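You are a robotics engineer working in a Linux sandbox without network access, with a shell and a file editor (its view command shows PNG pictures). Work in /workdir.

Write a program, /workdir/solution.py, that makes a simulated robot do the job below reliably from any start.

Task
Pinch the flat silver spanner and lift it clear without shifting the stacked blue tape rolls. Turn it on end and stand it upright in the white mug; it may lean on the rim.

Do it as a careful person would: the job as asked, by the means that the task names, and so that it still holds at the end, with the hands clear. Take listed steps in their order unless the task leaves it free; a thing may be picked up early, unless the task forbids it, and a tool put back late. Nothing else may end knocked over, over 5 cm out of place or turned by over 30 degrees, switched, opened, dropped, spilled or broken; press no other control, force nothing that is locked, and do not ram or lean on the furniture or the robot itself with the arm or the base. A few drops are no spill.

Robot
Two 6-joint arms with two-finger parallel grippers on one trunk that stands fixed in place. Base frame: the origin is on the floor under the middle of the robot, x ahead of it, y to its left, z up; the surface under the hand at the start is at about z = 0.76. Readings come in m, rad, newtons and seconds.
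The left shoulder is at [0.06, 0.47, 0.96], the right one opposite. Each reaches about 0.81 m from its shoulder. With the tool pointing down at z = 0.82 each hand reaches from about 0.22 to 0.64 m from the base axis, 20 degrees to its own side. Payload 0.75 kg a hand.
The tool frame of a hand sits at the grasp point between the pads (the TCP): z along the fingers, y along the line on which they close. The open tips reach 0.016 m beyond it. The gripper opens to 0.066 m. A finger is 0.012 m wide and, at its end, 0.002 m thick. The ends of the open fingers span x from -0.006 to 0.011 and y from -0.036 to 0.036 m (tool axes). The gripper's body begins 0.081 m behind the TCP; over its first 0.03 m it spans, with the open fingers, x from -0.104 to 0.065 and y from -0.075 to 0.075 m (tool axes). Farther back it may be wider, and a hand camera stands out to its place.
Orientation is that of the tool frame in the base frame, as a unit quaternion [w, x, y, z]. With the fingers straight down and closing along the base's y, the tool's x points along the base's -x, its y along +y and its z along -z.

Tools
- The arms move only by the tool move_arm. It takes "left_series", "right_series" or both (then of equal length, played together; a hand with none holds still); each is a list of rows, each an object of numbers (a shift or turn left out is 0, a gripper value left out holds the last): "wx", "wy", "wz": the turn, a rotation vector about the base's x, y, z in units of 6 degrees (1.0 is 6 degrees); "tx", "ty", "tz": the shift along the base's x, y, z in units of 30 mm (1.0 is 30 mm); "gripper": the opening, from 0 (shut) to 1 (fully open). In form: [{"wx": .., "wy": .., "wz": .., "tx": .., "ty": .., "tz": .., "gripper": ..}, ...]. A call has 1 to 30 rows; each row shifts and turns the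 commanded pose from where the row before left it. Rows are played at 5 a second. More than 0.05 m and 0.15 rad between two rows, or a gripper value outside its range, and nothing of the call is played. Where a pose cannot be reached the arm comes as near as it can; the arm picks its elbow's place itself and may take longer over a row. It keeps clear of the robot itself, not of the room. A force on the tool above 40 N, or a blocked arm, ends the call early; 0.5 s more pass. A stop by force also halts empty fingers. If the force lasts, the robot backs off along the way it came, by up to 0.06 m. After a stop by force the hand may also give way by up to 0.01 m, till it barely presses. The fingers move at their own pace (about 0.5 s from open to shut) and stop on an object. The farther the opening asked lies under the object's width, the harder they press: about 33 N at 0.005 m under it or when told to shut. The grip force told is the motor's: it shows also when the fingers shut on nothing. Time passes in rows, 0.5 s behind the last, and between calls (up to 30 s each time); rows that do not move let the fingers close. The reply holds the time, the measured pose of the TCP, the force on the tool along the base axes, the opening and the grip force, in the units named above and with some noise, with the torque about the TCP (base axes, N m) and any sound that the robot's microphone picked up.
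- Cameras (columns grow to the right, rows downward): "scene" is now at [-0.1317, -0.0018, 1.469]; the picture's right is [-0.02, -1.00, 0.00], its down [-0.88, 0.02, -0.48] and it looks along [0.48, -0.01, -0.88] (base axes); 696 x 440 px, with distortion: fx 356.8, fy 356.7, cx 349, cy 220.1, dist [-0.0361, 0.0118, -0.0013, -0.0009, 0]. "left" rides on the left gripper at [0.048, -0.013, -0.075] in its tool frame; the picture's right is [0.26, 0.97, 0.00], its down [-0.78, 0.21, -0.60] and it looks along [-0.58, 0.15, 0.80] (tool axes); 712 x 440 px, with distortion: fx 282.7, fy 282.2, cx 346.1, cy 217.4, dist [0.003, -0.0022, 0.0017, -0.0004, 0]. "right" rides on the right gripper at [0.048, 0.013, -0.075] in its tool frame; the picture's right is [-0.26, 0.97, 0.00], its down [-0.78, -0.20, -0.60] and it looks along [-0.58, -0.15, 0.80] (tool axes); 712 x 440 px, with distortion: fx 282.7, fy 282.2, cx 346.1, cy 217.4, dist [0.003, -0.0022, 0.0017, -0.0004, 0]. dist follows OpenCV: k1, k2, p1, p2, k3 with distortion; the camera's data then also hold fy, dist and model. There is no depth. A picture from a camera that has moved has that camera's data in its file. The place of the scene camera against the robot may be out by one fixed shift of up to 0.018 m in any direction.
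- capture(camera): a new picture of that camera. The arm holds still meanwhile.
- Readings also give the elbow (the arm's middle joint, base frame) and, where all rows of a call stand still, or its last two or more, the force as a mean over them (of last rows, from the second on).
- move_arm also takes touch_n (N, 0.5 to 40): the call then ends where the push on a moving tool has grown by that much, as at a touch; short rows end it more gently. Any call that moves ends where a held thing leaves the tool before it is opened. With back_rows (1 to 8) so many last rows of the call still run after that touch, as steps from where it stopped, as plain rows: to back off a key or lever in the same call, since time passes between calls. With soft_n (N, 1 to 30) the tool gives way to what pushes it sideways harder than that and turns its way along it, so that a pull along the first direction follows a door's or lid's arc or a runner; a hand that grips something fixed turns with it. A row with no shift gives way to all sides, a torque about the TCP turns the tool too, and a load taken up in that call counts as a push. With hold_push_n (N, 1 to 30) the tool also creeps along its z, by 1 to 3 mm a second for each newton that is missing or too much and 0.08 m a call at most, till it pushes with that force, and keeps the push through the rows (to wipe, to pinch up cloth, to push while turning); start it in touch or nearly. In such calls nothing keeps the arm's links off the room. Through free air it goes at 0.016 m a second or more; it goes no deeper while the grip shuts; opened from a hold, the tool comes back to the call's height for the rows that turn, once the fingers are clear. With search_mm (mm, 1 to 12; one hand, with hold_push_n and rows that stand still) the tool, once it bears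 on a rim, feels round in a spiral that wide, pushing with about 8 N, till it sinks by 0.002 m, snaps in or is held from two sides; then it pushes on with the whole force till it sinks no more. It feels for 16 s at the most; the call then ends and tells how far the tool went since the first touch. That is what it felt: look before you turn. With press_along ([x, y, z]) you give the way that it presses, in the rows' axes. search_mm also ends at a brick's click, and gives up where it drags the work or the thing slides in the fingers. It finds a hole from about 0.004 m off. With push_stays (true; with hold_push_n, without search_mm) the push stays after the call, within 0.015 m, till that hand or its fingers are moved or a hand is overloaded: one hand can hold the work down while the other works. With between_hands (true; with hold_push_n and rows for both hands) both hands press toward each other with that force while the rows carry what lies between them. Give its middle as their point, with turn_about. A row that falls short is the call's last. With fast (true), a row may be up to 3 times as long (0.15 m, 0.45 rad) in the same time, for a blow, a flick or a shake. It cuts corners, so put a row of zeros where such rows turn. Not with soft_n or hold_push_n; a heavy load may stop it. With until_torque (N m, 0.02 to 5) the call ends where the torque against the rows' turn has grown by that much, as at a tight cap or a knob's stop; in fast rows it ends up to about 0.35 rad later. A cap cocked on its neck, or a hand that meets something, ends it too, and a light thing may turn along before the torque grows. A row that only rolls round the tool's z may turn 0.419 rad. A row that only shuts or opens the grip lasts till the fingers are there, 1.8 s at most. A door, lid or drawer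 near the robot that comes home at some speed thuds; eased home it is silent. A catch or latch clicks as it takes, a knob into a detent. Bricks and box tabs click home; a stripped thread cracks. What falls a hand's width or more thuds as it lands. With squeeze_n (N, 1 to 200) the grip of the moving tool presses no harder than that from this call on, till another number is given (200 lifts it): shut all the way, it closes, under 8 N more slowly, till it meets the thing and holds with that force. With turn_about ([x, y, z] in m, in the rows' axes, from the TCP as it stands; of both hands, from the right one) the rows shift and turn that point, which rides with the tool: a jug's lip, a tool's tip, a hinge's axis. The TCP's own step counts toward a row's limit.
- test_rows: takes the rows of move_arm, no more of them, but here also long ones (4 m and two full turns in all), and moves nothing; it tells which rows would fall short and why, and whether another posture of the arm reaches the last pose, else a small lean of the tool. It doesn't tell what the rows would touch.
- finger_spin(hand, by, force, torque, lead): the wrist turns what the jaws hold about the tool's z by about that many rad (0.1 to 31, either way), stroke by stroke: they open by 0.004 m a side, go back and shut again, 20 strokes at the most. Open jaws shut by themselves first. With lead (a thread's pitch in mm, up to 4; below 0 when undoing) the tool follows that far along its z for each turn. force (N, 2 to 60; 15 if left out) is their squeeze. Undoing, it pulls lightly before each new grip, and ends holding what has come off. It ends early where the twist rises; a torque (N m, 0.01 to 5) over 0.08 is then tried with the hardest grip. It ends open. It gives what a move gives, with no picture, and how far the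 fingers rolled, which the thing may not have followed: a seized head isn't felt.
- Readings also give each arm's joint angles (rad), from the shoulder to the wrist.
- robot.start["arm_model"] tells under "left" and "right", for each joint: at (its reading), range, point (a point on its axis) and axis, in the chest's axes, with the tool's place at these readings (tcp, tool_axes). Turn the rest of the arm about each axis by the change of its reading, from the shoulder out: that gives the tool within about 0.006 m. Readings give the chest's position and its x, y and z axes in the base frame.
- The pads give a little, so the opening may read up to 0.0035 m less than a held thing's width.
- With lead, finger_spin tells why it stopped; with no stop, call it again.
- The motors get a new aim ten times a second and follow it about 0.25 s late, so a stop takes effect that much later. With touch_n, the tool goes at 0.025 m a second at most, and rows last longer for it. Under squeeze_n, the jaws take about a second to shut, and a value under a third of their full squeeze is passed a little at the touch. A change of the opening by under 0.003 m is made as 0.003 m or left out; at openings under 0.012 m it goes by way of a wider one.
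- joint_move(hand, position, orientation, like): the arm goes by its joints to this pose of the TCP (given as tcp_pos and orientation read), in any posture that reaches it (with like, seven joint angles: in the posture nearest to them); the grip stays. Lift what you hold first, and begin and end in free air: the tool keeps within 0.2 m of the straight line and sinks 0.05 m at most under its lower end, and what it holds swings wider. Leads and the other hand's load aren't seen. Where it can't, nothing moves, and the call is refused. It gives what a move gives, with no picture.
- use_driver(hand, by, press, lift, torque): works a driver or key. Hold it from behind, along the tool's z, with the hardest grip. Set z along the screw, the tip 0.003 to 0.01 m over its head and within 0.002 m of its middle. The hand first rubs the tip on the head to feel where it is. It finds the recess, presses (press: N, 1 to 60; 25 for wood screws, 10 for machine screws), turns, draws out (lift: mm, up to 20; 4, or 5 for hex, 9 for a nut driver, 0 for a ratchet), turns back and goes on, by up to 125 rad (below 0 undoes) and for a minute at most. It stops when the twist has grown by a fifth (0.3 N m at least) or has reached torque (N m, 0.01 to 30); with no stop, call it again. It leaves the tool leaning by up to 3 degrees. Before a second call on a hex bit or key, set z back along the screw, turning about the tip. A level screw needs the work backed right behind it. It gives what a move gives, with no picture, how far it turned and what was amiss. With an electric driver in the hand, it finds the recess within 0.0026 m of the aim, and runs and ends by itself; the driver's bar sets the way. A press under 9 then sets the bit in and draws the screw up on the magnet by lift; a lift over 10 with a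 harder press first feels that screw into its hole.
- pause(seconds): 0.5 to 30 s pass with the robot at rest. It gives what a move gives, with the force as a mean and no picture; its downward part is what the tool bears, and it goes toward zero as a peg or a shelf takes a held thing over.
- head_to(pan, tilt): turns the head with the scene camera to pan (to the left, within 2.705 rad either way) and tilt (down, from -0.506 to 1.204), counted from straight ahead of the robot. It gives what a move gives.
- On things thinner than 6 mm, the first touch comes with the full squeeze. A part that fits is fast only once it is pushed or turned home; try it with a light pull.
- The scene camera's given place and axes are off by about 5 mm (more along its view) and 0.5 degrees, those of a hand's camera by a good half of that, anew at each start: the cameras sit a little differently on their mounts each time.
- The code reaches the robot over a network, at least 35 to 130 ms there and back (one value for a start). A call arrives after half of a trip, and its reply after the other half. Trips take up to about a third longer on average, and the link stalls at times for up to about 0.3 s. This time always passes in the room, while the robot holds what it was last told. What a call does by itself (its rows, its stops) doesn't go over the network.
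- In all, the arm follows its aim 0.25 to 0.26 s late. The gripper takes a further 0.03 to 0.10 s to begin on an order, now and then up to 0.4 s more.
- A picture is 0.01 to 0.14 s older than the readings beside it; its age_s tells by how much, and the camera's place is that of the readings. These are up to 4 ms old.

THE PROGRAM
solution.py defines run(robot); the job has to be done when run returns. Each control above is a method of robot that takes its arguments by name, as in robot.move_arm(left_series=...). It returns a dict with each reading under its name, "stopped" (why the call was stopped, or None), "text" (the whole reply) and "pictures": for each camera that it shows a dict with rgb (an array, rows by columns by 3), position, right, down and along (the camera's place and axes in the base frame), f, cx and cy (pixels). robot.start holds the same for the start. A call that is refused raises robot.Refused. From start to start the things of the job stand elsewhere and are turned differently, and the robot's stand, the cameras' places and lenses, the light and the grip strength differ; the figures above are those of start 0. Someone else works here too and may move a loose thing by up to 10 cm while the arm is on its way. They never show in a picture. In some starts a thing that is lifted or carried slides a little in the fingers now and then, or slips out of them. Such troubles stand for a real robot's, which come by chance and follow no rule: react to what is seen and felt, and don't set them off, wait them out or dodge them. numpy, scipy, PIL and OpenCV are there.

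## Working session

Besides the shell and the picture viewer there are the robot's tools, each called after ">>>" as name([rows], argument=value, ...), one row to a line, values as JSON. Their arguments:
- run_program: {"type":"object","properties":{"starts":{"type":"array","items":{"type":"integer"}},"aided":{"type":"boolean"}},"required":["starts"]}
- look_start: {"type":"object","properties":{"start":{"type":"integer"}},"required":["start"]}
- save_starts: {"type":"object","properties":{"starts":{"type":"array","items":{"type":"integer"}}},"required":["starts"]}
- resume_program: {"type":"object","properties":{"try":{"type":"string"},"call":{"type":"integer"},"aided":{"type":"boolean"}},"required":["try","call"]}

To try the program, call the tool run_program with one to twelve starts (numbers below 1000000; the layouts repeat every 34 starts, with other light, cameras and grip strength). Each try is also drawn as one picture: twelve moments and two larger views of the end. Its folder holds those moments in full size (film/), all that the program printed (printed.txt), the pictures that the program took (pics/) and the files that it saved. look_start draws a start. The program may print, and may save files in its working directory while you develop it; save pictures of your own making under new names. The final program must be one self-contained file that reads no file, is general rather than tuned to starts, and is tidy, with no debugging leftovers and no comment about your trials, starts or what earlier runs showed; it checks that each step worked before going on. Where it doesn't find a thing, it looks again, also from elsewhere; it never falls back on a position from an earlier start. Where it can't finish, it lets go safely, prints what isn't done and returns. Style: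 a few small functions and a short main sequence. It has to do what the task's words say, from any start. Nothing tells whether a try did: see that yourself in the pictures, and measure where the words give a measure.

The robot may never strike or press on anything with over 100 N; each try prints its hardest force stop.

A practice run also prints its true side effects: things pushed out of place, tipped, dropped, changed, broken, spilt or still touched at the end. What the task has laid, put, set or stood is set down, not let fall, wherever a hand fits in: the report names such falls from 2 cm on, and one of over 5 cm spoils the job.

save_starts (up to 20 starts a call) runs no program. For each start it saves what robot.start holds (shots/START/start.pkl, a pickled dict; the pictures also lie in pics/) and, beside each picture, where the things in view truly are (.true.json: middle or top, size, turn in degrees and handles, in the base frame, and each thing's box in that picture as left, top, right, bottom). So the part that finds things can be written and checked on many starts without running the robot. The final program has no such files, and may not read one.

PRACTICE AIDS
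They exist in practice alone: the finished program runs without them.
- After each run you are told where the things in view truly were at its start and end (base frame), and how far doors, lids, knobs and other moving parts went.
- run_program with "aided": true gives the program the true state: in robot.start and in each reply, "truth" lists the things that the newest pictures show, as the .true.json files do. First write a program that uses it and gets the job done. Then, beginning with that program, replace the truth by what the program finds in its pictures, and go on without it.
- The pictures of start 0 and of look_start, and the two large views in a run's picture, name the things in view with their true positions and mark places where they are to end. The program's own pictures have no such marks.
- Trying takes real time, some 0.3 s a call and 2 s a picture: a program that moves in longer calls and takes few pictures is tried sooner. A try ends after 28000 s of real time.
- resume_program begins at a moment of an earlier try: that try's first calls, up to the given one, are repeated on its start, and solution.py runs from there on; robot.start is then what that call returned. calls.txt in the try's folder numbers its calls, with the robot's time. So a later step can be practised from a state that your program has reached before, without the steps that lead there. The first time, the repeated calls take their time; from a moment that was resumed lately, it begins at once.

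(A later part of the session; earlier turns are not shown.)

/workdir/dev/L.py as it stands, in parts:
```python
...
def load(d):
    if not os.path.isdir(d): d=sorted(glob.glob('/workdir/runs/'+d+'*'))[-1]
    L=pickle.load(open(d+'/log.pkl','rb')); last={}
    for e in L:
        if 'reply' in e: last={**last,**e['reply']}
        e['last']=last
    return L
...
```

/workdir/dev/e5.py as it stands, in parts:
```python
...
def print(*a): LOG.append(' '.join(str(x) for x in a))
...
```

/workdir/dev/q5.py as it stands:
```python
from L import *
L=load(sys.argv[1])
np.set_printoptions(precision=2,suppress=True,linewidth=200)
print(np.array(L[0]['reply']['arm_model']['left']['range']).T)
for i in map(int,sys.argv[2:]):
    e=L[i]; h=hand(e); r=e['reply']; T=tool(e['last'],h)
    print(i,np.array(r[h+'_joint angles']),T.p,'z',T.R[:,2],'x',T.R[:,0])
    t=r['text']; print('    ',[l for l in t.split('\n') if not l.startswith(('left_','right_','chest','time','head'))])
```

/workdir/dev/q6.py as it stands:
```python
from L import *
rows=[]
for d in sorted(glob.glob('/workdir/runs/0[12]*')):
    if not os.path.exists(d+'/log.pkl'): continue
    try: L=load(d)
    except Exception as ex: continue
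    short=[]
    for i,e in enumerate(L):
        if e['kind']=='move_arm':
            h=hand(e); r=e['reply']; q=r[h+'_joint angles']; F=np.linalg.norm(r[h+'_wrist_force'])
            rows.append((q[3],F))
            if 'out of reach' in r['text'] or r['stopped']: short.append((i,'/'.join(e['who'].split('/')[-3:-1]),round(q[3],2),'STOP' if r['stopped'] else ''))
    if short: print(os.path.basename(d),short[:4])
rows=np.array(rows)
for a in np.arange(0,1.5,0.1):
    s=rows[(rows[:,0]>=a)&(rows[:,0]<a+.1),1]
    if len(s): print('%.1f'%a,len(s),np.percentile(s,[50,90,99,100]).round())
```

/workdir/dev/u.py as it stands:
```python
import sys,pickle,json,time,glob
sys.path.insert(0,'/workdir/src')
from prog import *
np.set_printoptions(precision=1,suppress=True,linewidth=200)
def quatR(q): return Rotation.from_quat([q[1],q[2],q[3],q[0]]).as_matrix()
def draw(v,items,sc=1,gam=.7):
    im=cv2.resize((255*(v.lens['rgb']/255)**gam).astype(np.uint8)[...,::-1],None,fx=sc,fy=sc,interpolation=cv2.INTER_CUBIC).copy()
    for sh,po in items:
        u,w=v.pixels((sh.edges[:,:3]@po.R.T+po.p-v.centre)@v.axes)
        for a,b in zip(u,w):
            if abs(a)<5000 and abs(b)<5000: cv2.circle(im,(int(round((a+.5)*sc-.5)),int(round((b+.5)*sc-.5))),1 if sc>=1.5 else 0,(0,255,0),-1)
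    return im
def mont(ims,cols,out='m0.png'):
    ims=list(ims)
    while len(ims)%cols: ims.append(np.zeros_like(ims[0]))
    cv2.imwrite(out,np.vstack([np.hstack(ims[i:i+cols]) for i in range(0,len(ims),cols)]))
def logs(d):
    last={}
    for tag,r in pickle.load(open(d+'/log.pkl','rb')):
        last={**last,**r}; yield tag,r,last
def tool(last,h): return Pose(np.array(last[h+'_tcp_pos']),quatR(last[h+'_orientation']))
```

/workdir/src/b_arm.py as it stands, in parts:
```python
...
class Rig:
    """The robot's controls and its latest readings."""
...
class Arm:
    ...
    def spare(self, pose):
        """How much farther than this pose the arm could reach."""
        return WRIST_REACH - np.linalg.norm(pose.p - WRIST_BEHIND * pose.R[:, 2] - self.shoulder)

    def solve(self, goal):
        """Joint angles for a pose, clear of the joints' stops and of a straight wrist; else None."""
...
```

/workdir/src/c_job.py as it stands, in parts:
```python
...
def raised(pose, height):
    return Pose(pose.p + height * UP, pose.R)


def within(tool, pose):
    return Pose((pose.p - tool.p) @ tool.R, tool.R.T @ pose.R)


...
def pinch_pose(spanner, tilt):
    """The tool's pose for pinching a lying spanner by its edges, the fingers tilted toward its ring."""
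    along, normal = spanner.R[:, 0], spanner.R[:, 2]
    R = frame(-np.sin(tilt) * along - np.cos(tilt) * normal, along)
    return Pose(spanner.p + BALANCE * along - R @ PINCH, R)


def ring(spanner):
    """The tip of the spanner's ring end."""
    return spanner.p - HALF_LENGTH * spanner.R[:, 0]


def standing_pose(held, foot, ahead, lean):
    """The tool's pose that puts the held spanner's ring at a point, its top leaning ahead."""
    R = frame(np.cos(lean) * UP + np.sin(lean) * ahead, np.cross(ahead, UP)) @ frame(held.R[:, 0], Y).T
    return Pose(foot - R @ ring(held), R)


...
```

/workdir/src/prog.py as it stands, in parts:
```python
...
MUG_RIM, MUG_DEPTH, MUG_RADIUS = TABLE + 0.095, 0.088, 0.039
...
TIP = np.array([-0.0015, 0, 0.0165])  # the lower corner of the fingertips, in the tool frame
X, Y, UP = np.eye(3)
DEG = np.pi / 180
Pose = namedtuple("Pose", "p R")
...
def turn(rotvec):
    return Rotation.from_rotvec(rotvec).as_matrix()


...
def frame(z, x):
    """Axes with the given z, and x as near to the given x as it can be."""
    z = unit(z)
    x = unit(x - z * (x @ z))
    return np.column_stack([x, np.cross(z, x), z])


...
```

>>> run_program(starts=[65,41,81,80,66])

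```text
start 65: the program ran to its end; ended at 100 s after 71 calls; force stops 0; side effects: none; picture: runs/023_start65/film.png
truly, at the start (base frame, m): 14 mm spanner middle [0.48, 0.12, 0.812], turned -90.0 degrees; mug top [0.5, -0.1, 0.767], turned -90.0 degrees; masking tape middle [0.48, 0.12, 0.797], turned -90.0 degrees; masking tape middle [0.48, 0.12, 0.772], turned -90.0 degrees; test box switch middle [0.609, 0.1, 0.812], turned to -12.0 degrees (shut -12.0, open 12.0); black test button middle [0.64, 0.122, 0.812], slid to -0.0 (shut 0.0, open 0.002); red reset button middle [0.64, 0.083, 0.812], slid to -0.0 (shut 0.0, open 0.002); front test outlet middle [0.617, 0.033, 0.801], slid to -0.0 (shut 0.0, open 0.0); cross screwdriver middle [0.6, 0.32, 0.775], turned -96.0 degrees; mug middle [0.5, -0.118, 0.807], turned -90.0 degrees; rear test outlet middle [0.671, 0.033, 0.801], slid to -0.0 (shut 0.0, open 0.0); steel washer middle [0.68, 0.22, 0.761], turned -33.0 degrees; steel nut middle [0.7, 0.29, 0.764], turned -59.0 degrees; steel nut middle [0.725, 0.25, 0.764], turned -33.0 degrees; steel washer middle [0.735, 0.32, 0.761], turned -81.0 degrees
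truly, at the end (base frame, m): 14 mm spanner middle [0.523, -0.096, 0.845], turned -10.0 degrees; masking tape middle [0.48, 0.12, 0.797], turned -90.0 degrees
truly, parts that move: test box switch turns from -12 (shut) to 12 (open) degrees: -12 at the start, -12 to -12 on the way, -12 at the end; black test button slides from 0 (shut) to 2 (open) mm: -0 at the start, -0 to -0 on the way, -0 at the end; red reset button slides from 0 (shut) to 2 (open) mm: -0 at the start, -0 to -0 on the way, -0 at the end; front test outlet slides from 0 (shut) to 0 (open) mm: -0 at the start, -0 to -0 on the way, -0 at the end; rear test outlet slides from 0 (shut) to 0 (open) mm: -0 at the start, -0 to -0 on the way, -0 at the end; power strip switch turns from -12 (shut) to 12 (open) degrees: -12 at the start, -12 to -12 on the way, -12 at the end; number 4 strip outlet slides from 0 (shut) to 0 (open) mm: -0 at the start, -0 to -0 on the way, -0 at the end; number 1 strip outlet slides from 0 (shut) to 0 (open) mm: -0 at the start, -0 to -0 on the way, -0 at the end
Done: the spanner stands in the mug.

start 41: the program ran to its end; ended at 99 s after 73 calls; force stops 0; side effects: none; picture: runs/023_start41/film.png
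truly, at the start (base frame, m): 14 mm spanner middle [0.38, 0.07, 0.812], turned -90.0 degrees; mug top [0.4, -0.15, 0.767], turned -90.0 degrees; masking tape middle [0.38, 0.07, 0.797], turned -90.0 degrees; masking tape middle [0.38, 0.07, 0.772], turned -90.0 degrees; test box switch middle [0.509, 0.05, 0.812], turned to -12.0 degrees (shut -12.0, open 12.0); mug middle [0.4, -0.168, 0.807], turned -90.0 degrees; black test button middle [0.54, 0.072, 0.812], slid to -0.0 (shut 0.0, open 0.002); red reset button middle [0.54, 0.033, 0.812], slid to -0.0 (shut 0.0, open 0.002); front test outlet middle [0.517, -0.017, 0.801], slid to -0.0 (shut 0.0, open 0.0); rear test outlet middle [0.571, -0.017, 0.801], slid to -0.0 (shut 0.0, open 0.0); cross screwdriver middle [0.5, 0.27, 0.775], turned -96.0 degrees; steel washer middle [0.58, 0.17, 0.761], turned -33.0 degrees; power strip cord middle [0.568, -0.23, 0.772]; twist tie middle [0.578, -0.237, 0.776]; power strip switch middle [0.584, -0.382, 0.8], turned to -12.0 degrees (shut -12.0, open 12.0); number 4 strip outlet middle [0.56, -0.418, 0.789], slid to -0.0 (shut 0.0, open 0.0)
truly, at the end (base frame, m): 14 mm spanner middle [0.423, -0.159, 0.844], turned -25.0 degrees; mug middle [0.4, -0.168, 0.807], turned -90.0 degrees; cross screwdriver middle [0.5, 0.27, 0.775], turned -96.0 degrees; number 4 strip outlet middle [0.56, -0.418, 0.789], slid to -0.0 (shut 0.0, open 0.0); power strip switch middle [0.584, -0.382, 0.8], turned to -12.0 degrees (shut -12.0, open 12.0); number 5 strip outlet middle [0.571, -0.489, 0.789], slid to -0.0 (shut 0.0, open 0.0); marker pen middle [0.58, 0.4, 0.769], turned -10.0 degrees; masking tape middle [0.38, 0.07, 0.797], turned -90.0 degrees; power strip middle [0.599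, -0.482, 0.779], turned -82.0 degrees
truly, parts that move: test box switch turns from -12 (shut) to 12 (open) degrees: -12 at the start, -12 to -12 on the way, -12 at the end; black test button slides from 0 (shut) to 2 (open) mm: -0 at the start, -0 to -0 on the way, -0 at the end; red reset button slides from 0 (shut) to 2 (open) mm: -0 at the start, -0 to -0 on the way, -0 at the end; front test outlet slides from 0 (shut) to 0 (open) mm: -0 at the start, -0 to -0 on the way, -0 at the end; rear test outlet slides from 0 (shut) to 0 (open) mm: -0 at the start, -0 to -0 on the way, -0 at the end; power strip switch turns from -12 (shut) to 12 (open) degrees: -12 at the start, -12 to -12 on the way, -12 at the end; number 4 strip outlet slides from 0 (shut) to 0 (open) mm: -0 at the start, -0 to -0 on the way, -0 at the end; number 1 strip outlet slides from 0 (shut) to 0 (open) mm: -0 at the start, -0 to -0 on the way, -0 at the end
Done: the spanner stands in the mug.

start 81: the program ran to its end; ended at 208 s after 155 calls; force stops 1, the hardest at 40 N; side effects: none; picture: runs/023_start81/film.png
truly, at the start (base frame, m): 14 mm spanner middle [0.48, 0.12, 0.812], turned -90.0 degrees; mug top [0.5, -0.1, 0.767], turned -90.0 degrees; masking tape middle [0.48, 0.12, 0.797], turned -90.0 degrees; masking tape middle [0.48, 0.12, 0.772], turned -90.0 degrees; test box switch middle [0.609, 0.1, 0.812], turned to -12.0 degrees (shut -12.0, open 12.0); black test button middle [0.64, 0.122, 0.812], slid to -0.0 (shut 0.0, open 0.002); red reset button middle [0.64, 0.083, 0.812], slid to -0.0 (shut 0.0, open 0.002); mug middle [0.5, -0.118, 0.807], turned -90.0 degrees; front test outlet middle [0.617, 0.033, 0.801], slid to -0.0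 (shut 0.0, open 0.0); cross screwdriver middle [0.6, 0.32, 0.775], turned -96.0 degrees; rear test outlet middle [0.671, 0.033, 0.801], slid to -0.0 (shut 0.0, open 0.0); steel washer middle [0.68, 0.22, 0.761], turned -33.0 degrees; steel nut middle [0.7, 0.29, 0.764], turned -59.0 degrees; steel nut middle [0.725, 0.25, 0.764], turned -33.0 degrees; steel washer middle [0.735, 0.32, 0.761], turned -81.0 degrees; power strip cord middle [0.668, -0.18, 0.772]
truly, at the end (base frame, m): 14 mm spanner middle [0.508, -0.114, 0.845], turned -48.0 degrees; masking tape middle [0.48, 0.12, 0.797], turned -90.0 degrees
truly, parts that move: test box switch turns from -12 (shut) to 12 (open) degrees: -12 at the start, -12 to -12 on the way, -12 at the end; black test button slides from 0 (shut) to 2 (open) mm: -0 at the start, -0 to -0 on the way, -0 at the end; red reset button slides from 0 (shut) to 2 (open) mm: -0 at the start, -0 to -0 on the way, -0 at the end; front test outlet slides from 0 (shut) to 0 (open) mm: -0 at the start, -0 to -0 on the way, -0 at the end; rear test outlet slides from 0 (shut) to 0 (open) mm: -0 at the start, -0 to -0 on the way, -0 at the end; power strip switch turns from -12 (shut) to 12 (open) degrees: -12 at the start, -12 to -12 on the way, -12 at the end; number 4 strip outlet slides from 0 (shut) to 0 (open) mm: -0 at the start, -0 to -0 on the way, -0 at the end; number 1 strip outlet slides from 0 (shut) to 0 (open) mm: -0 at the start, -0 to -0 on the way, -0 at the end
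Setback: the spanner did not come over the mug.
Done: the spanner stands in the mug.

start 80: the program ran to its end; ended at 98 s after 68 calls; force stops 0; side effects: none; picture: runs/023_start80/film.png
truly, at the start (base frame, m): 14 mm spanner middle [0.38, 0.07, 0.812], turned -90.0 degrees; mug top [0.4, -0.15, 0.767], turned -90.0 degrees; mug middle [0.4, -0.168, 0.807], turned -90.0 degrees; masking tape middle [0.38, 0.07, 0.797], turned -90.0 degrees; masking tape middle [0.38, 0.07, 0.772], turned -90.0 degrees; test box switch middle [0.509, 0.05, 0.812], turned to -12.0 degrees (shut -12.0, open 12.0); power strip cord middle [0.568, -0.23, 0.772]; black test button middle [0.54, 0.072, 0.812], slid to -0.0 (shut 0.0, open 0.002); red reset button middle [0.54, 0.033, 0.812], slid to -0.0 (shut 0.0, open 0.002); front test outlet middle [0.517, -0.017, 0.801], slid to -0.0 (shut 0.0, open 0.0); twist tie middle [0.578, -0.237, 0.776]; power strip switch middle [0.584, -0.382, 0.8], turned to -12.0 degrees (shut -12.0, open 12.0); number 4 strip outlet middle [0.56, -0.418, 0.789], slid to -0.0 (shut 0.0, open 0.0); rear test outlet middle [0.571, -0.017, 0.801], slid to -0.0 (shut 0.0, open 0.0); power strip plug middle [0.614, -0.34, 0.776], turned 104.0 degrees; number 1 strip outlet middle [0.618, -0.41, 0.789], slid to -0.0 (shut 0.0, open 0.0)
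truly, at the end (base frame, m): 14 mm spanner middle [0.422, -0.16, 0.844], turned -28.0 degrees; mug top [0.4, -0.15, 0.767], turned -90.0 degrees; mug middle [0.4, -0.168, 0.807], turned -90.0 degrees; cross screwdriver middle [0.5, 0.27, 0.775], turned -96.0 degrees; number 4 strip outlet middle [0.56, -0.418, 0.789], slid to -0.0 (shut 0.0, open 0.0); power strip switch middle [0.584, -0.382, 0.8], turned to -12.0 degrees (shut -12.0, open 12.0); number 5 strip outlet middle [0.571, -0.489, 0.789], slid to -0.0 (shut 0.0, open 0.0); marker pen middle [0.58, 0.4, 0.769], turned -10.0 degrees; masking tape middle [0.38, 0.071, 0.797], turned -90.0 degrees; power strip middle [0.599, -0.482, 0.779], turned -82.0 degrees
truly, parts that move: test box switch turns from -12 (shut) to 12 (open) degrees: -12 at the start, -12 to -12 on the way, -12 at the end; black test button slides from 0 (shut) to 2 (open) mm: -0 at the start, -0 to -0 on the way, -0 at the end; red reset button slides from 0 (shut) to 2 (open) mm: -0 at the start, -0 to -0 on the way, -0 at the end; front test outlet slides from 0 (shut) to 0 (open) mm: -0 at the start, -0 to -0 on the way, -0 at the end; power strip switch turns from -12 (shut) to 12 (open) degrees: -12 at the start, -12 to -12 on the way, -12 at the end; number 4 strip outlet slides from 0 (shut) to 0 (open) mm: -0 at the start, -0 to -0 on the way, -0 at the end; rear test outlet slides from 0 (shut) to 0 (open) mm: -0 at the start, -0 to -0 on the way, -0 at the end; number 1 strip outlet slides from 0 (shut) to 0 (open) mm: -0 at the start, -0 to -0 on the way, -0 at the end
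Done: the spanner stands in the mug.

start 66: the program ran to its end; ended at 93 s after 69 calls; force stops 0; side effects: none; picture: runs/023_start66/film.png
truly, at the start (base frame, m): 14 mm spanner middle [0.43, 0.12, 0.812], turned -90.0 degrees; mug middle [0.45, -0.118, 0.807], turned -90.0 degrees; masking tape middle [0.43, 0.12, 0.797], turned -90.0 degrees; masking tape middle [0.43, 0.12, 0.772], turned -90.0 degrees; test box switch middle [0.559, 0.1, 0.812], turned to -12.0 degrees (shut -12.0, open 12.0); power strip cord middle [0.618, -0.18, 0.772]; twist tie middle [0.628, -0.187, 0.776]; black test button middle [0.59, 0.122, 0.812], slid to -0.0 (shut 0.0, open 0.002); red reset button middle [0.59, 0.083, 0.812], slid to -0.0 (shut 0.0, open 0.002); front test outlet middle [0.567, 0.033, 0.801], slid to -0.0 (shut 0.0, open 0.0); power strip switch middle [0.634, -0.332, 0.8], turned to -12.0 degrees (shut -12.0, open 12.0); number 4 strip outlet middle [0.61, -0.368, 0.789], slid to -0.0 (shut 0.0, open 0.0); power strip plug middle [0.664, -0.29, 0.776], turned 104.0 degrees; rear test outlet middle [0.621, 0.033, 0.801], slid to -0.0 (shut 0.0, open 0.0); number 1 strip outlet middle [0.668, -0.36, 0.789], slid to -0.0 (shut 0.0, open 0.0); cross screwdriver middle [0.55, 0.32, 0.775], turned -96.0 degrees
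truly, at the end (base frame, m): 14 mm spanner middle [0.467, -0.118, 0.844], turned -39.0 degrees; cross screwdriver middle [0.55, 0.32, 0.775], turned -96.0 degrees; masking tape middle [0.43, 0.12, 0.797], turned -90.0 degrees; masking tape middle [0.43, 0.12, 0.772], turned -90.0 degrees; mug middle [0.45, -0.118, 0.807], turned -90.0 degrees
truly, parts that move: test box switch turns from -12 (shut) to 12 (open) degrees: -12 at the start, -12 to -12 on the way, -12 at the end; black test button slides from 0 (shut) to 2 (open) mm: -0 at the start, -0 to -0 on the way, -0 at the end; red reset button slides from 0 (shut) to 2 (open) mm: -0 at the start, -0 to -0 on the way, -0 at the end; front test outlet slides from 0 (shut) to 0 (open) mm: -0 at the start, -0 to -0 on the way, -0 at the end; power strip switch turns from -12 (shut) to 12 (open) degrees: -12 at the start, -12 to -12 on the way, -12 at the end; number 4 strip outlet slides from 0 (shut) to 0 (open) mm: -0 at the start, -0 to -0 on the way, -0 at the end; rear test outlet slides from 0 (shut) to 0 (open) mm: -0 at the start, -0 to -0 on the way, -0 at the end; number 1 strip outlet slides from 0 (shut) to 0 (open) mm: -0 at the start, -0 to -0 on the way, -0 at the end
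Done: the spanner stands in the mug.
```

```bash
cd /workdir/dev; OMP_NUM_THREADS=1 python3 L.py 023_start81 | cut -c1-120 | awk '/turn_over|pinch_and|clear_hand|STOP|stopped|MUG|sight_mug/ || (NR>62 && NR<112)' | head -90; OMP_NUM_THREADS=1 python3 q6.py | grep 023
```

```text
8   fit MUG q0.98 [501 -97 855] tool [-243.7  300.7  211.8] axis 
18   fit MUG q1.03 [ 495 -104  860] tool [-116.7   16.4   39.4] axis 
50 47s pinch_and_lift/grip l 3 [478 111 809] w10.9 F [11 -9  8] 
51 49s pinch_and_lift/step l 5 [472 116 834] w10.9 F [ 0  0 -9] 
63   fit MUG q0.82 [ 495 -104  860] tool [-121.1   10.6   47.8] axis 
67   fit MUG q0.80 [ 496 -105  860] tool [-117.9   -3.    20.4] axis 
72   fit MUG q0.82 [ 495 -104  859] tool [-117.4   -1.6   19.3] axis 
76   fit SPANNER q0.37 [ 517 -116  967] tool [-10.2  -0.5  -5.4] axis [ 99   0 -12]
77   fit MUG q0.76 [ 496 -105  860] tool [-117.5    1.4   20.7] axis 
78 72s move/step l 2 [ 520 -130  943] w10.9 F [ 14 -27  -6] 
79 74s move/step l 2 [ 522 -130  974] w10.9 F [ 0 -2 -9] 
80 74s move/step l 1 [ 524 -127  984] w10.9 F [ 19 -31  -3] 
81 75s move/step l 1 [ 523 -125  977] w10.9 F [ 19 -32  -3] 
83   fit SPANNER q0.36 [ 516 -119  971] tool [-9.6 -1.1 -5.5] axis [ 99   0 -12]
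84   fit MUG q0.85 [ 495 -104  860] tool [-120.8    1.2   21.8] axis 
85 76s move/step l 2 [ 524 -119 1010] w10.9 F [-13  27  -1] 
86 78s move/step l 2 [ 526 -121  979] w10.9 F [-9 17  1] 
87 79s rise/step l 2 [ 516 -111  950] w10.9 F [-14  25  -1] stopped in row 2 (left hand): the force on the tool passed i
88 81s move/step l 8 [523 -59 910] w10.9 F [ 17 -26  -6] 
89 83s move/step l 8 [527 -25 924] w10.9 F [  9 -14  -7] 
90 85s move/step l 7 [527  11 917] w10.9 F [ 4 -5 -7] 
91 87s move/step l 7 [524  43 910] w10.9 F [ 11 -13  -5] 
92 89s move/step l 7 [507  70 904] w10.9 F [ 19 -22  -2] 
93 91s move/step l 7 [493  95 908] w10.9 F [ 20 -22  -2] 
94 93s move/step l 7 [471 118 913] w10.9 F [ 21 -21  -1] 
95 95s move/step l 8 [477 112 848] w10.9 F [ 2 -3  5] 
96 96s move/step l 2 [477 113 821] w10.9 F [-17  16   0] 
97 97s move/step l 1 [480 111 825] w10.9 F [-19  18   0] 
98 98s feel_down/step l 1 [480 110 824] w10.9 F [-11  11   2] 
99 98s feel_down/step l 1 [480 110 821] w10.9 F [-6  6  4] 
100 99s feel_down/step l 1 [481 109 819] w10.9 F [-7  6  3] 
101 100s feel_down/step l 1 [481 109 818] w10.9 F [ 3 -3  5] 
102 101s feel_down/step l 1 [481 109 815] w10.9 F [ 3 -2  5] 
103 102s feel_down/step l 1 [481 109 812] w10.9 F [ 5 -2  6] 
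104 102s feel_down/step l 1 [481 109 810] w10.9 F [-3  3  5] 
105 104s clear_hand/grip l 3 [481 108 808] w19.8 F [-5  5  4] 
106 105s rise/step l 5 [477 112 831] w19.8 F [ 0  0 -8] 
107 108s rise/step l 9 [ 449  136 1002] w19.8 F [ 1 -1 -8] 
108 109s move/step l 5 [ 421  232 1076] w19.8 F [ 16 -12   7] 
109 111s move/step l 5 [ 347  328 1093] w19.8 F [12 -6  7] 
110 112s move/step l 5 [ 258  399 1062] w19.8 F [ 9 -4  6] 
111 114s park/grip l 3 [ 257  400 1062] w65.9 F [10 -2  6] 
113   fit TAPE q0.92 [478 124 810] tool [-221.2 -271.2  257.4] axis 
114   fit MUG q0.98 [495 -93 855] tool [-238.  -488.7  217.1] axis 
115   fit SPANNER q0.78 [478 123 812] tool [-221.1 -272.7  255.4] axis [  -1 -100    2]
116   fit SPANNER q0.36 [ 505 -142  765] tool [-247.7 -536.5  308.2] axis [78 63 -1]
117   fit JAW_END q0.32 [489 -61 852] tool [-231.8 -456.8  219.3] axis 
118 119s move/step l 8 [ 389  346 1070] w65.9 F [-10   5  -6] 
119 121s move/step l 9 [ 500  227 1065] w65.9 F [-12   9  -4] 
120 123s move/step l 9 [ 546   70 1036] w65.9 F [-12  14  -3] 
121 126s move/step l 9 [514 -96 986] w65.9 F [-12  21   0] 
123   fit FINGERS q0.99 [512 -96 983] tool [-3.1  0.8  0.6] axis 
124   fit MUG q1.07 [490 -99 860] tool [-121.2   15.3   38.6] axis 
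125 128s move/step l 9 [527 -60 964] w65.9 F [-13  21  -1] 
126 131s move/step l 9 [532 -16 936] w65.9 F [ 1 -2 -3] 
127 133s move/step l 8 [524  22 916] w65.9 F [ 10 -12  -5] 
161 156s pinch_and_lift/grip l 3 [475 108 810] w11.2 F [-18  16   3] 
162 158s pinch_and_lift/step l 5 [472 111 838] w11.2 F [ 0 -1 -9] 
174   fit MUG q0.82 [490 -99 860] tool [-120.3    9.3   43.9] axis 
178   fit MUG q0.76 [ 490 -100  860] tool [-120.8   -0.6   22.1] axis 
186   fit MUG q0.81 [ 490 -100  860] tool [-121.6   -0.4   21.1] axis 
213   fit MUG q0.91 [494 -92 855] tool [-232.2 -497.9  200.7] axis 
023_start81 [(87, 'rise/step', 0.69, 'STOP')]
```

```bash
cd /workdir/dev; OMP_NUM_THREADS=1 python3 L.py 023_start81 52 88| cut -c1-110;  OMP_NUM_THREADS=1 python3 L.py 023_start81 163 205| cut -c1-110; OMP_NUM_THREADS=1 python3 q5.py 023_start81 60 64 68 69 73 74 78 79 80 81 85 86 2>&1| grep -v allow | cut -c1-220
```

```text
53   fit SPANNER q0.47 [471 128 839] tool [-12.   -0.2  -3.7] axis [100  -1  -9]
54 51s rise/step l 6 [463 124 945] w10.9 F [ 0 -1 -8] 
55 53s move/step l 8 [487 104 938] w10.9 F [ 23 -20   2] 
56 55s move/step l 8 [512  76 943] w10.9 F [ 15 -14   3] 
57 57s move/step l 8 [528  39 960] w10.9 F [ 3 -4  5] 
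58 60s move/step l 9 [535  -1 958] w10.9 F [-4  6  2] 
59 62s move/step l 9 [532 -51 969] w10.9 F [-7 13  0] 
60 64s move/step l 9 [ 509 -102  989] w10.9 F [-13  22   0] 
62   fit SPANNER q0.35 [502 -96 986] tool [-6.8 -0.7 -6.5] axis [ 99   0 -11]
63   fit MUG q0.82 [ 495 -104  860] tool [-121.1   10.6   47.8] axis 
64 66s move/step l 2 [ 523 -125  974] w10.9 F [-14  25   0] 
66   fit SPANNER q0.35 [ 516 -120  971] tool [-7.1 -1.  -6.4] axis [ 99  -1 -12]
67   fit MUG q0.80 [ 496 -105  860] tool [-117.9   -3.    20.4] axis 
68 68s move/step l 2 [ 521 -129  941] w10.9 F [ 17 -32  -6] 
69 68s move/step l 2 [ 522 -128  973] w10.9 F [ 12 -21  -5] 
71   fit SPANNER q0.36 [ 515 -121  969] tool [-7.4 -1.1 -6.3] axis [ 99   0 -12]
72   fit MUG q0.82 [ 495 -104  859] tool [-117.4   -1.6   19.3] axis 
73 70s move/step l 2 [ 525 -119 1009] w10.9 F [-14  25  -3] 
74 71s move/step l 2 [ 525 -121  974] w10.9 F [-10  19   0] 
76   fit SPANNER q0.37 [ 517 -116  967] tool [-10.2  -0.5  -5.4] axis [ 99   0 -12]
77   fit MUG q0.76 [ 496 -105  860] tool [-117.5    1.4   20.7] axis 
78 72s move/step l 2 [ 520 -130  943] w10.9 F [ 14 -27  -6] 
79 74s move/step l 2 [ 522 -130  974] w10.9 F [ 0 -2 -9] 
80 74s move/step l 1 [ 524 -127  984] w10.9 F [ 19 -31  -3] 
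81 75s move/step l 1 [ 523 -125  977] w10.9 F [ 19 -32  -3] 
83   fit SPANNER q0.36 [ 516 -119  971] tool [-9.6 -1.1 -5.5] axis [ 99   0 -12]
84   fit MUG q0.85 [ 495 -104  860] tool [-120.8    1.2   21.8] axis 
85 76s move/step l 2 [ 524 -119 1010] w10.9 F [-13  27  -1] 
86 78s move/step l 2 [ 526 -121  979] w10.9 F [-9 17  1] 
87 79s rise/step l 2 [ 516 -111  950] w10.9 F [-14  25  -1] stopped in row 2 (left hand): the force on the too
88 81s move/step l 8 [523 -59 910] w10.9 F [ 17 -26  -6] 
164   fit SPANNER q0.48 [471 123 843] tool [-12.5  -0.1  -3.6] axis [ 99   0 -10]
165 160s rise/step l 6 [462 119 942] w11.2 F [ 0  0 -8] 
166 162s move/step l 8 [486 100 937] w11.2 F [ 23 -20   3] 
167 164s move/step l 8 [507  71 937] w11.2 F [ 18 -18   1] 
168 166s move/step l 8 [524  38 956] w11.2 F [ 8 -7  3] 
169 169s move/step l 9 [532  -4 966] w11.2 F [-10  13   0] 
170 171s move/step l 9 [528 -55 975] w11.2 F [ 3 -3  5] 
171 174s move/step l 9 [ 508 -100  987] w11.2 F [-13  22   0] 
173   fit SPANNER q0.35 [504 -97 977] tool [-11.2  -0.5  -0.1] axis [100   0  -5]
174   fit MUG q0.82 [490 -99 860] tool [-120.3    9.3   43.9] axis 
175 175s move/step l 1 [ 514 -114  980] w11.2 F [-11  20   2] 
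177   fit SPANNER q0.37 [ 507 -109  971] tool [-11.4  -0.4  -4.3] axis [ 99   0 -12]
178   fit MUG q0.76 [ 490 -100  860] tool [-120.8   -0.6   22.1] axis 
179 176s move/step l 1 [ 518 -123  981] w11.2 F [-14  26  -1] 
180 177s move/step l 1 [ 521 -118  968] w11.2 F [ 2 -6 -2] 
181 178s move/step l 1 [ 521 -117  967] w11.2 F [ 0  2 -6] 
182 178s move/step l 1 [ 522 -116  970] w11.2 F [ 12 -20  -6] 
183 179s move/step l 1 [ 520 -119  978] w11.2 F [ 2  0 -9] 
185   fit SPANNER q0.35 [ 513 -114  972] tool [-9.7 -1.1 -5.3] axis [ 99   0 -11]
186   fit MUG q0.81 [ 490 -100  860] tool [-121.6   -0.4   21.1] axis 
187 181s move/step l 5 [ 504 -108  931] w11.2 F [ 14 -26  -8] 
188 182s move/step l 1 [ 504 -110  938] w11.2 F [-2  8 -2] 
190   fit SPANNER q0.36 [ 497 -104  931] tool [-9.9 -1.2 -5.2] axis [ 99  -1 -11]
191 184s move/step l 6 [ 506 -112  896] w11.2 F [ 2 -2  4] 
192 186s move/step l 2 [ 503 -110  867] w11.2 F [-10  21   5] 
194   fit SPANNER q0.38 [ 496 -105  862] tool [-8.9 -1.  -6. ] axis [ 99  -1 -10]
195 187s feel_down/step l 1 [ 503 -110  865] w11.2 F [-5  9  4] 
196 188s feel_down/step l 1 [ 503 -111  866] w11.2 F [0 1 4] 
197 188s feel_down/step l 1 [ 503 -111  865] w11.2 F [ 2 -3  3] 
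198 189s feel_down/step l 1 [ 504 -112  863] w11.2 F [-1  2  5] 
199 190s feel_down/step l 1 [ 504 -112  862] w11.2 F [ 0 -1  4] 
200 191s feel_down/step l 1 [ 504 -112  862] w11.2 F [-9 15 11] 
201 191s stand_in_mug/step l 1 [ 504 -112  862] w11.2 F [-2  6  6] 
202 193s stand_in_mug/grip l 3 [ 503 -112  862] w26.9 F [-3  7  4] 
203 194s move/step l 4 [ 501 -109  864] w27.2 F [ 2 -2 -6] 
204 196s move/step l 4 [ 504 -112  883] w27.2 F [ 1 -2 -9] 
205 197s stand_in_mug/step l 5 [453 -85 967] w65.9 F [ 10 -19  -6] 
[[-3.05 -1.82  0.    0.03 -3.05 -1.83 -3.05]
 [ 3.05  1.22  0.    3.11  3.05  2.2   3.05]]
60 [ 1.02  0.85  0.    0.84 -0.86  0.56 -2.15] [ 0.51 -0.1   0.99] z [ 0.76 -0.47 -0.44] x [ 0.37 -0.24  0.9 ]
64 [ 1.02  1.04  0.    0.52 -0.73  0.64 -2.31] [ 0.52 -0.13  0.97] z [ 0.76 -0.47 -0.44] x [ 0.37 -0.23  0.9 ]
68 [ 0.99  1.04  0.    0.59 -0.55  0.55 -2.52] [ 0.52 -0.13  0.94] z [ 0.68 -0.54 -0.5 ] x [ 0.37 -0.32  0.87]
69 [ 0.98  0.99  0.    0.61 -0.57  0.53 -2.5 ] [ 0.52 -0.13  0.97] z [ 0.69 -0.56 -0.45] x [ 0.35 -0.29  0.89]
73 [ 1.01  0.99  0.    0.52 -0.74  0.66 -2.31] [ 0.53 -0.12  1.01] z [ 0.78 -0.47 -0.41] x [ 0.35 -0.2   0.91]
74 [ 1.02  1.05  0.    0.5  -0.74  0.67 -2.3 ] [ 0.53 -0.12  0.97] z [ 0.77 -0.45 -0.45] x [ 0.38 -0.23  0.89]
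78 [ 0.99  1.04  0.    0.58 -0.54  0.55 -2.53] [ 0.52 -0.13  0.94] z [ 0.68 -0.54 -0.5 ] x [ 0.38 -0.32  0.87]
79 [ 0.98  1.01  0.    0.57 -0.52  0.55 -2.55] [ 0.52 -0.13  0.97] z [ 0.69 -0.56 -0.46] x [ 0.36 -0.29  0.89]
80 [ 0.98  0.99  0.    0.58 -0.54  0.55 -2.53] [ 0.52 -0.13  0.98] z [ 0.7  -0.56 -0.45] x [ 0.35 -0.28  0.89]
81 [ 0.98  0.98  0.    0.62 -0.57  0.53 -2.5 ] [ 0.52 -0.13  0.98] z [ 0.7  -0.56 -0.45] x [ 0.35 -0.29  0.89]
85 [ 1.01  0.99  0.    0.53 -0.73  0.66 -2.31] [ 0.52 -0.12  1.01] z [ 0.78 -0.47 -0.41] x [ 0.36 -0.21  0.91]
86 [ 1.01  1.05  0.    0.48 -0.72  0.68 -2.32] [ 0.53 -0.12  0.98] z [ 0.77 -0.45 -0.45] x [ 0.38 -0.23  0.9 ]
```

```bash
cd /workdir/dev; cat > t25.py <<'E'
from u import *
class R: start=pickle.load(open('/workdir/shots/0/start.pkl','rb'))
rig=Rig(R); arm=rig.arms[0]
for c,tilt in (((.48,.12),5),((.38,.07),14)):
  sp=Pose(np.r_[c,.812],frame(UP,-Y)); rim=np.r_[np.add(c,[.02,-.22]),MUG_RIM+.004]
  held=within(pinch_pose(sp,tilt*DEG),sp); outward=np.arctan2(*(rim - arm.shoulder)[1::-1])
  print(c)
  for lean in (20,14,8,2):
    s=''
    for swing in (0,8,14,22,32,42):
        ahead = turn((outward + swing * DEG) * UP) @ X
        en=raised(standing_pose(held, rim + 0.015 * UP, ahead, lean*DEG),.01)
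        overhang = (en.R @ (TIP - ring(held))) @ ahead
        fl = standing_pose(held, rim + max(0.022 - overhang, -0.022) * ahead - MUG_DEPTH * UP, ahead, lean*DEG)
        f=lambda P:(lambda q:'  --  -- ' if q is None else '%.2f %.2f'%(q[2],q[4]))(arm.solve(P) if arm.spare(P)>0 else None)
        s+=' | %2d: %s / %s'%(swing,f(en),f(fl))
    print('lean',lean,s)
E
OMP_NUM_THREADS=1 python3 t25.py
```

```text
(0.48, 0.12)
lean 20  |  0:   --  --  /   --  --  |  8: 0.69 0.40 /   --  --  | 14: 0.64 0.49 /   --  --  | 22: 0.51 0.65 / 0.89 0.46 | 32:   --  --  / 0.70 0.68 | 42:   --  --  /   --  -- 
lean 14  |  0:   --  --  /   --  --  |  8:   --  --  /   --  --  | 14: 0.87 0.34 / 1.09 0.34 | 22: 0.78 0.51 / 1.01 0.48 | 32: 0.56 0.75 / 0.84 0.68 | 42:   --  --  /   --  -- 
lean 8  |  0:   --  --  /   --  --  |  8:   --  --  / 1.17 0.39 | 14: 1.03 0.32 / 1.13 0.44 | 22: 0.95 0.49 / 1.05 0.55 | 32: 0.77 0.71 / 0.88 0.72 | 42:   --  --  /   --  -- 
lean 2  |  0:   --  --  /   --  --  |  8: 1.19 0.34 / 1.18 0.52 | 14: 1.15 0.42 / 1.14 0.56 | 22: 1.07 0.55 / 1.06 0.65 | 32: 0.90 0.74 / 0.89 0.78 | 42: 0.60 0.94 /   --  -- 
(0.38, 0.07)
lean 20  |  0:   --  --  /   --  --  |  8: 0.58 0.64 /   --  --  | 14: 0.53 0.71 / 0.96 0.36 | 22:   --  --  / 0.88 0.51 | 32:   --  --  / 0.72 0.72 | 42:   --  --  /   --  -- 
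lean 14  |  0:   --  --  /   --  --  |  8: 0.87 0.39 /   --  --  | 14: 0.84 0.47 /   --  --  | 22: 0.75 0.62 / 1.02 0.45 | 32: 0.54 0.84 / 0.87 0.67 | 42:   --  --  / 0.61 0.91
lean 8  |  0:   --  --  /   --  --  |  8:   --  --  /   --  --  | 14: 1.03 0.34 / 1.16 0.32 | 22: 0.95 0.51 / 1.09 0.47 | 32: 0.79 0.74 / 0.94 0.67 | 42:   --  --  / 0.69 0.89
lean 2  |  0:   --  --  /   --  --  |  8:   --  --  / 1.24 0.35 | 14: 1.18 0.32 / 1.21 0.42 | 22: 1.10 0.49 / 1.13 0.53 | 32: 0.95 0.71 / 0.98 0.71 | 42: 0.69 0.94 / 0.74 0.90
```

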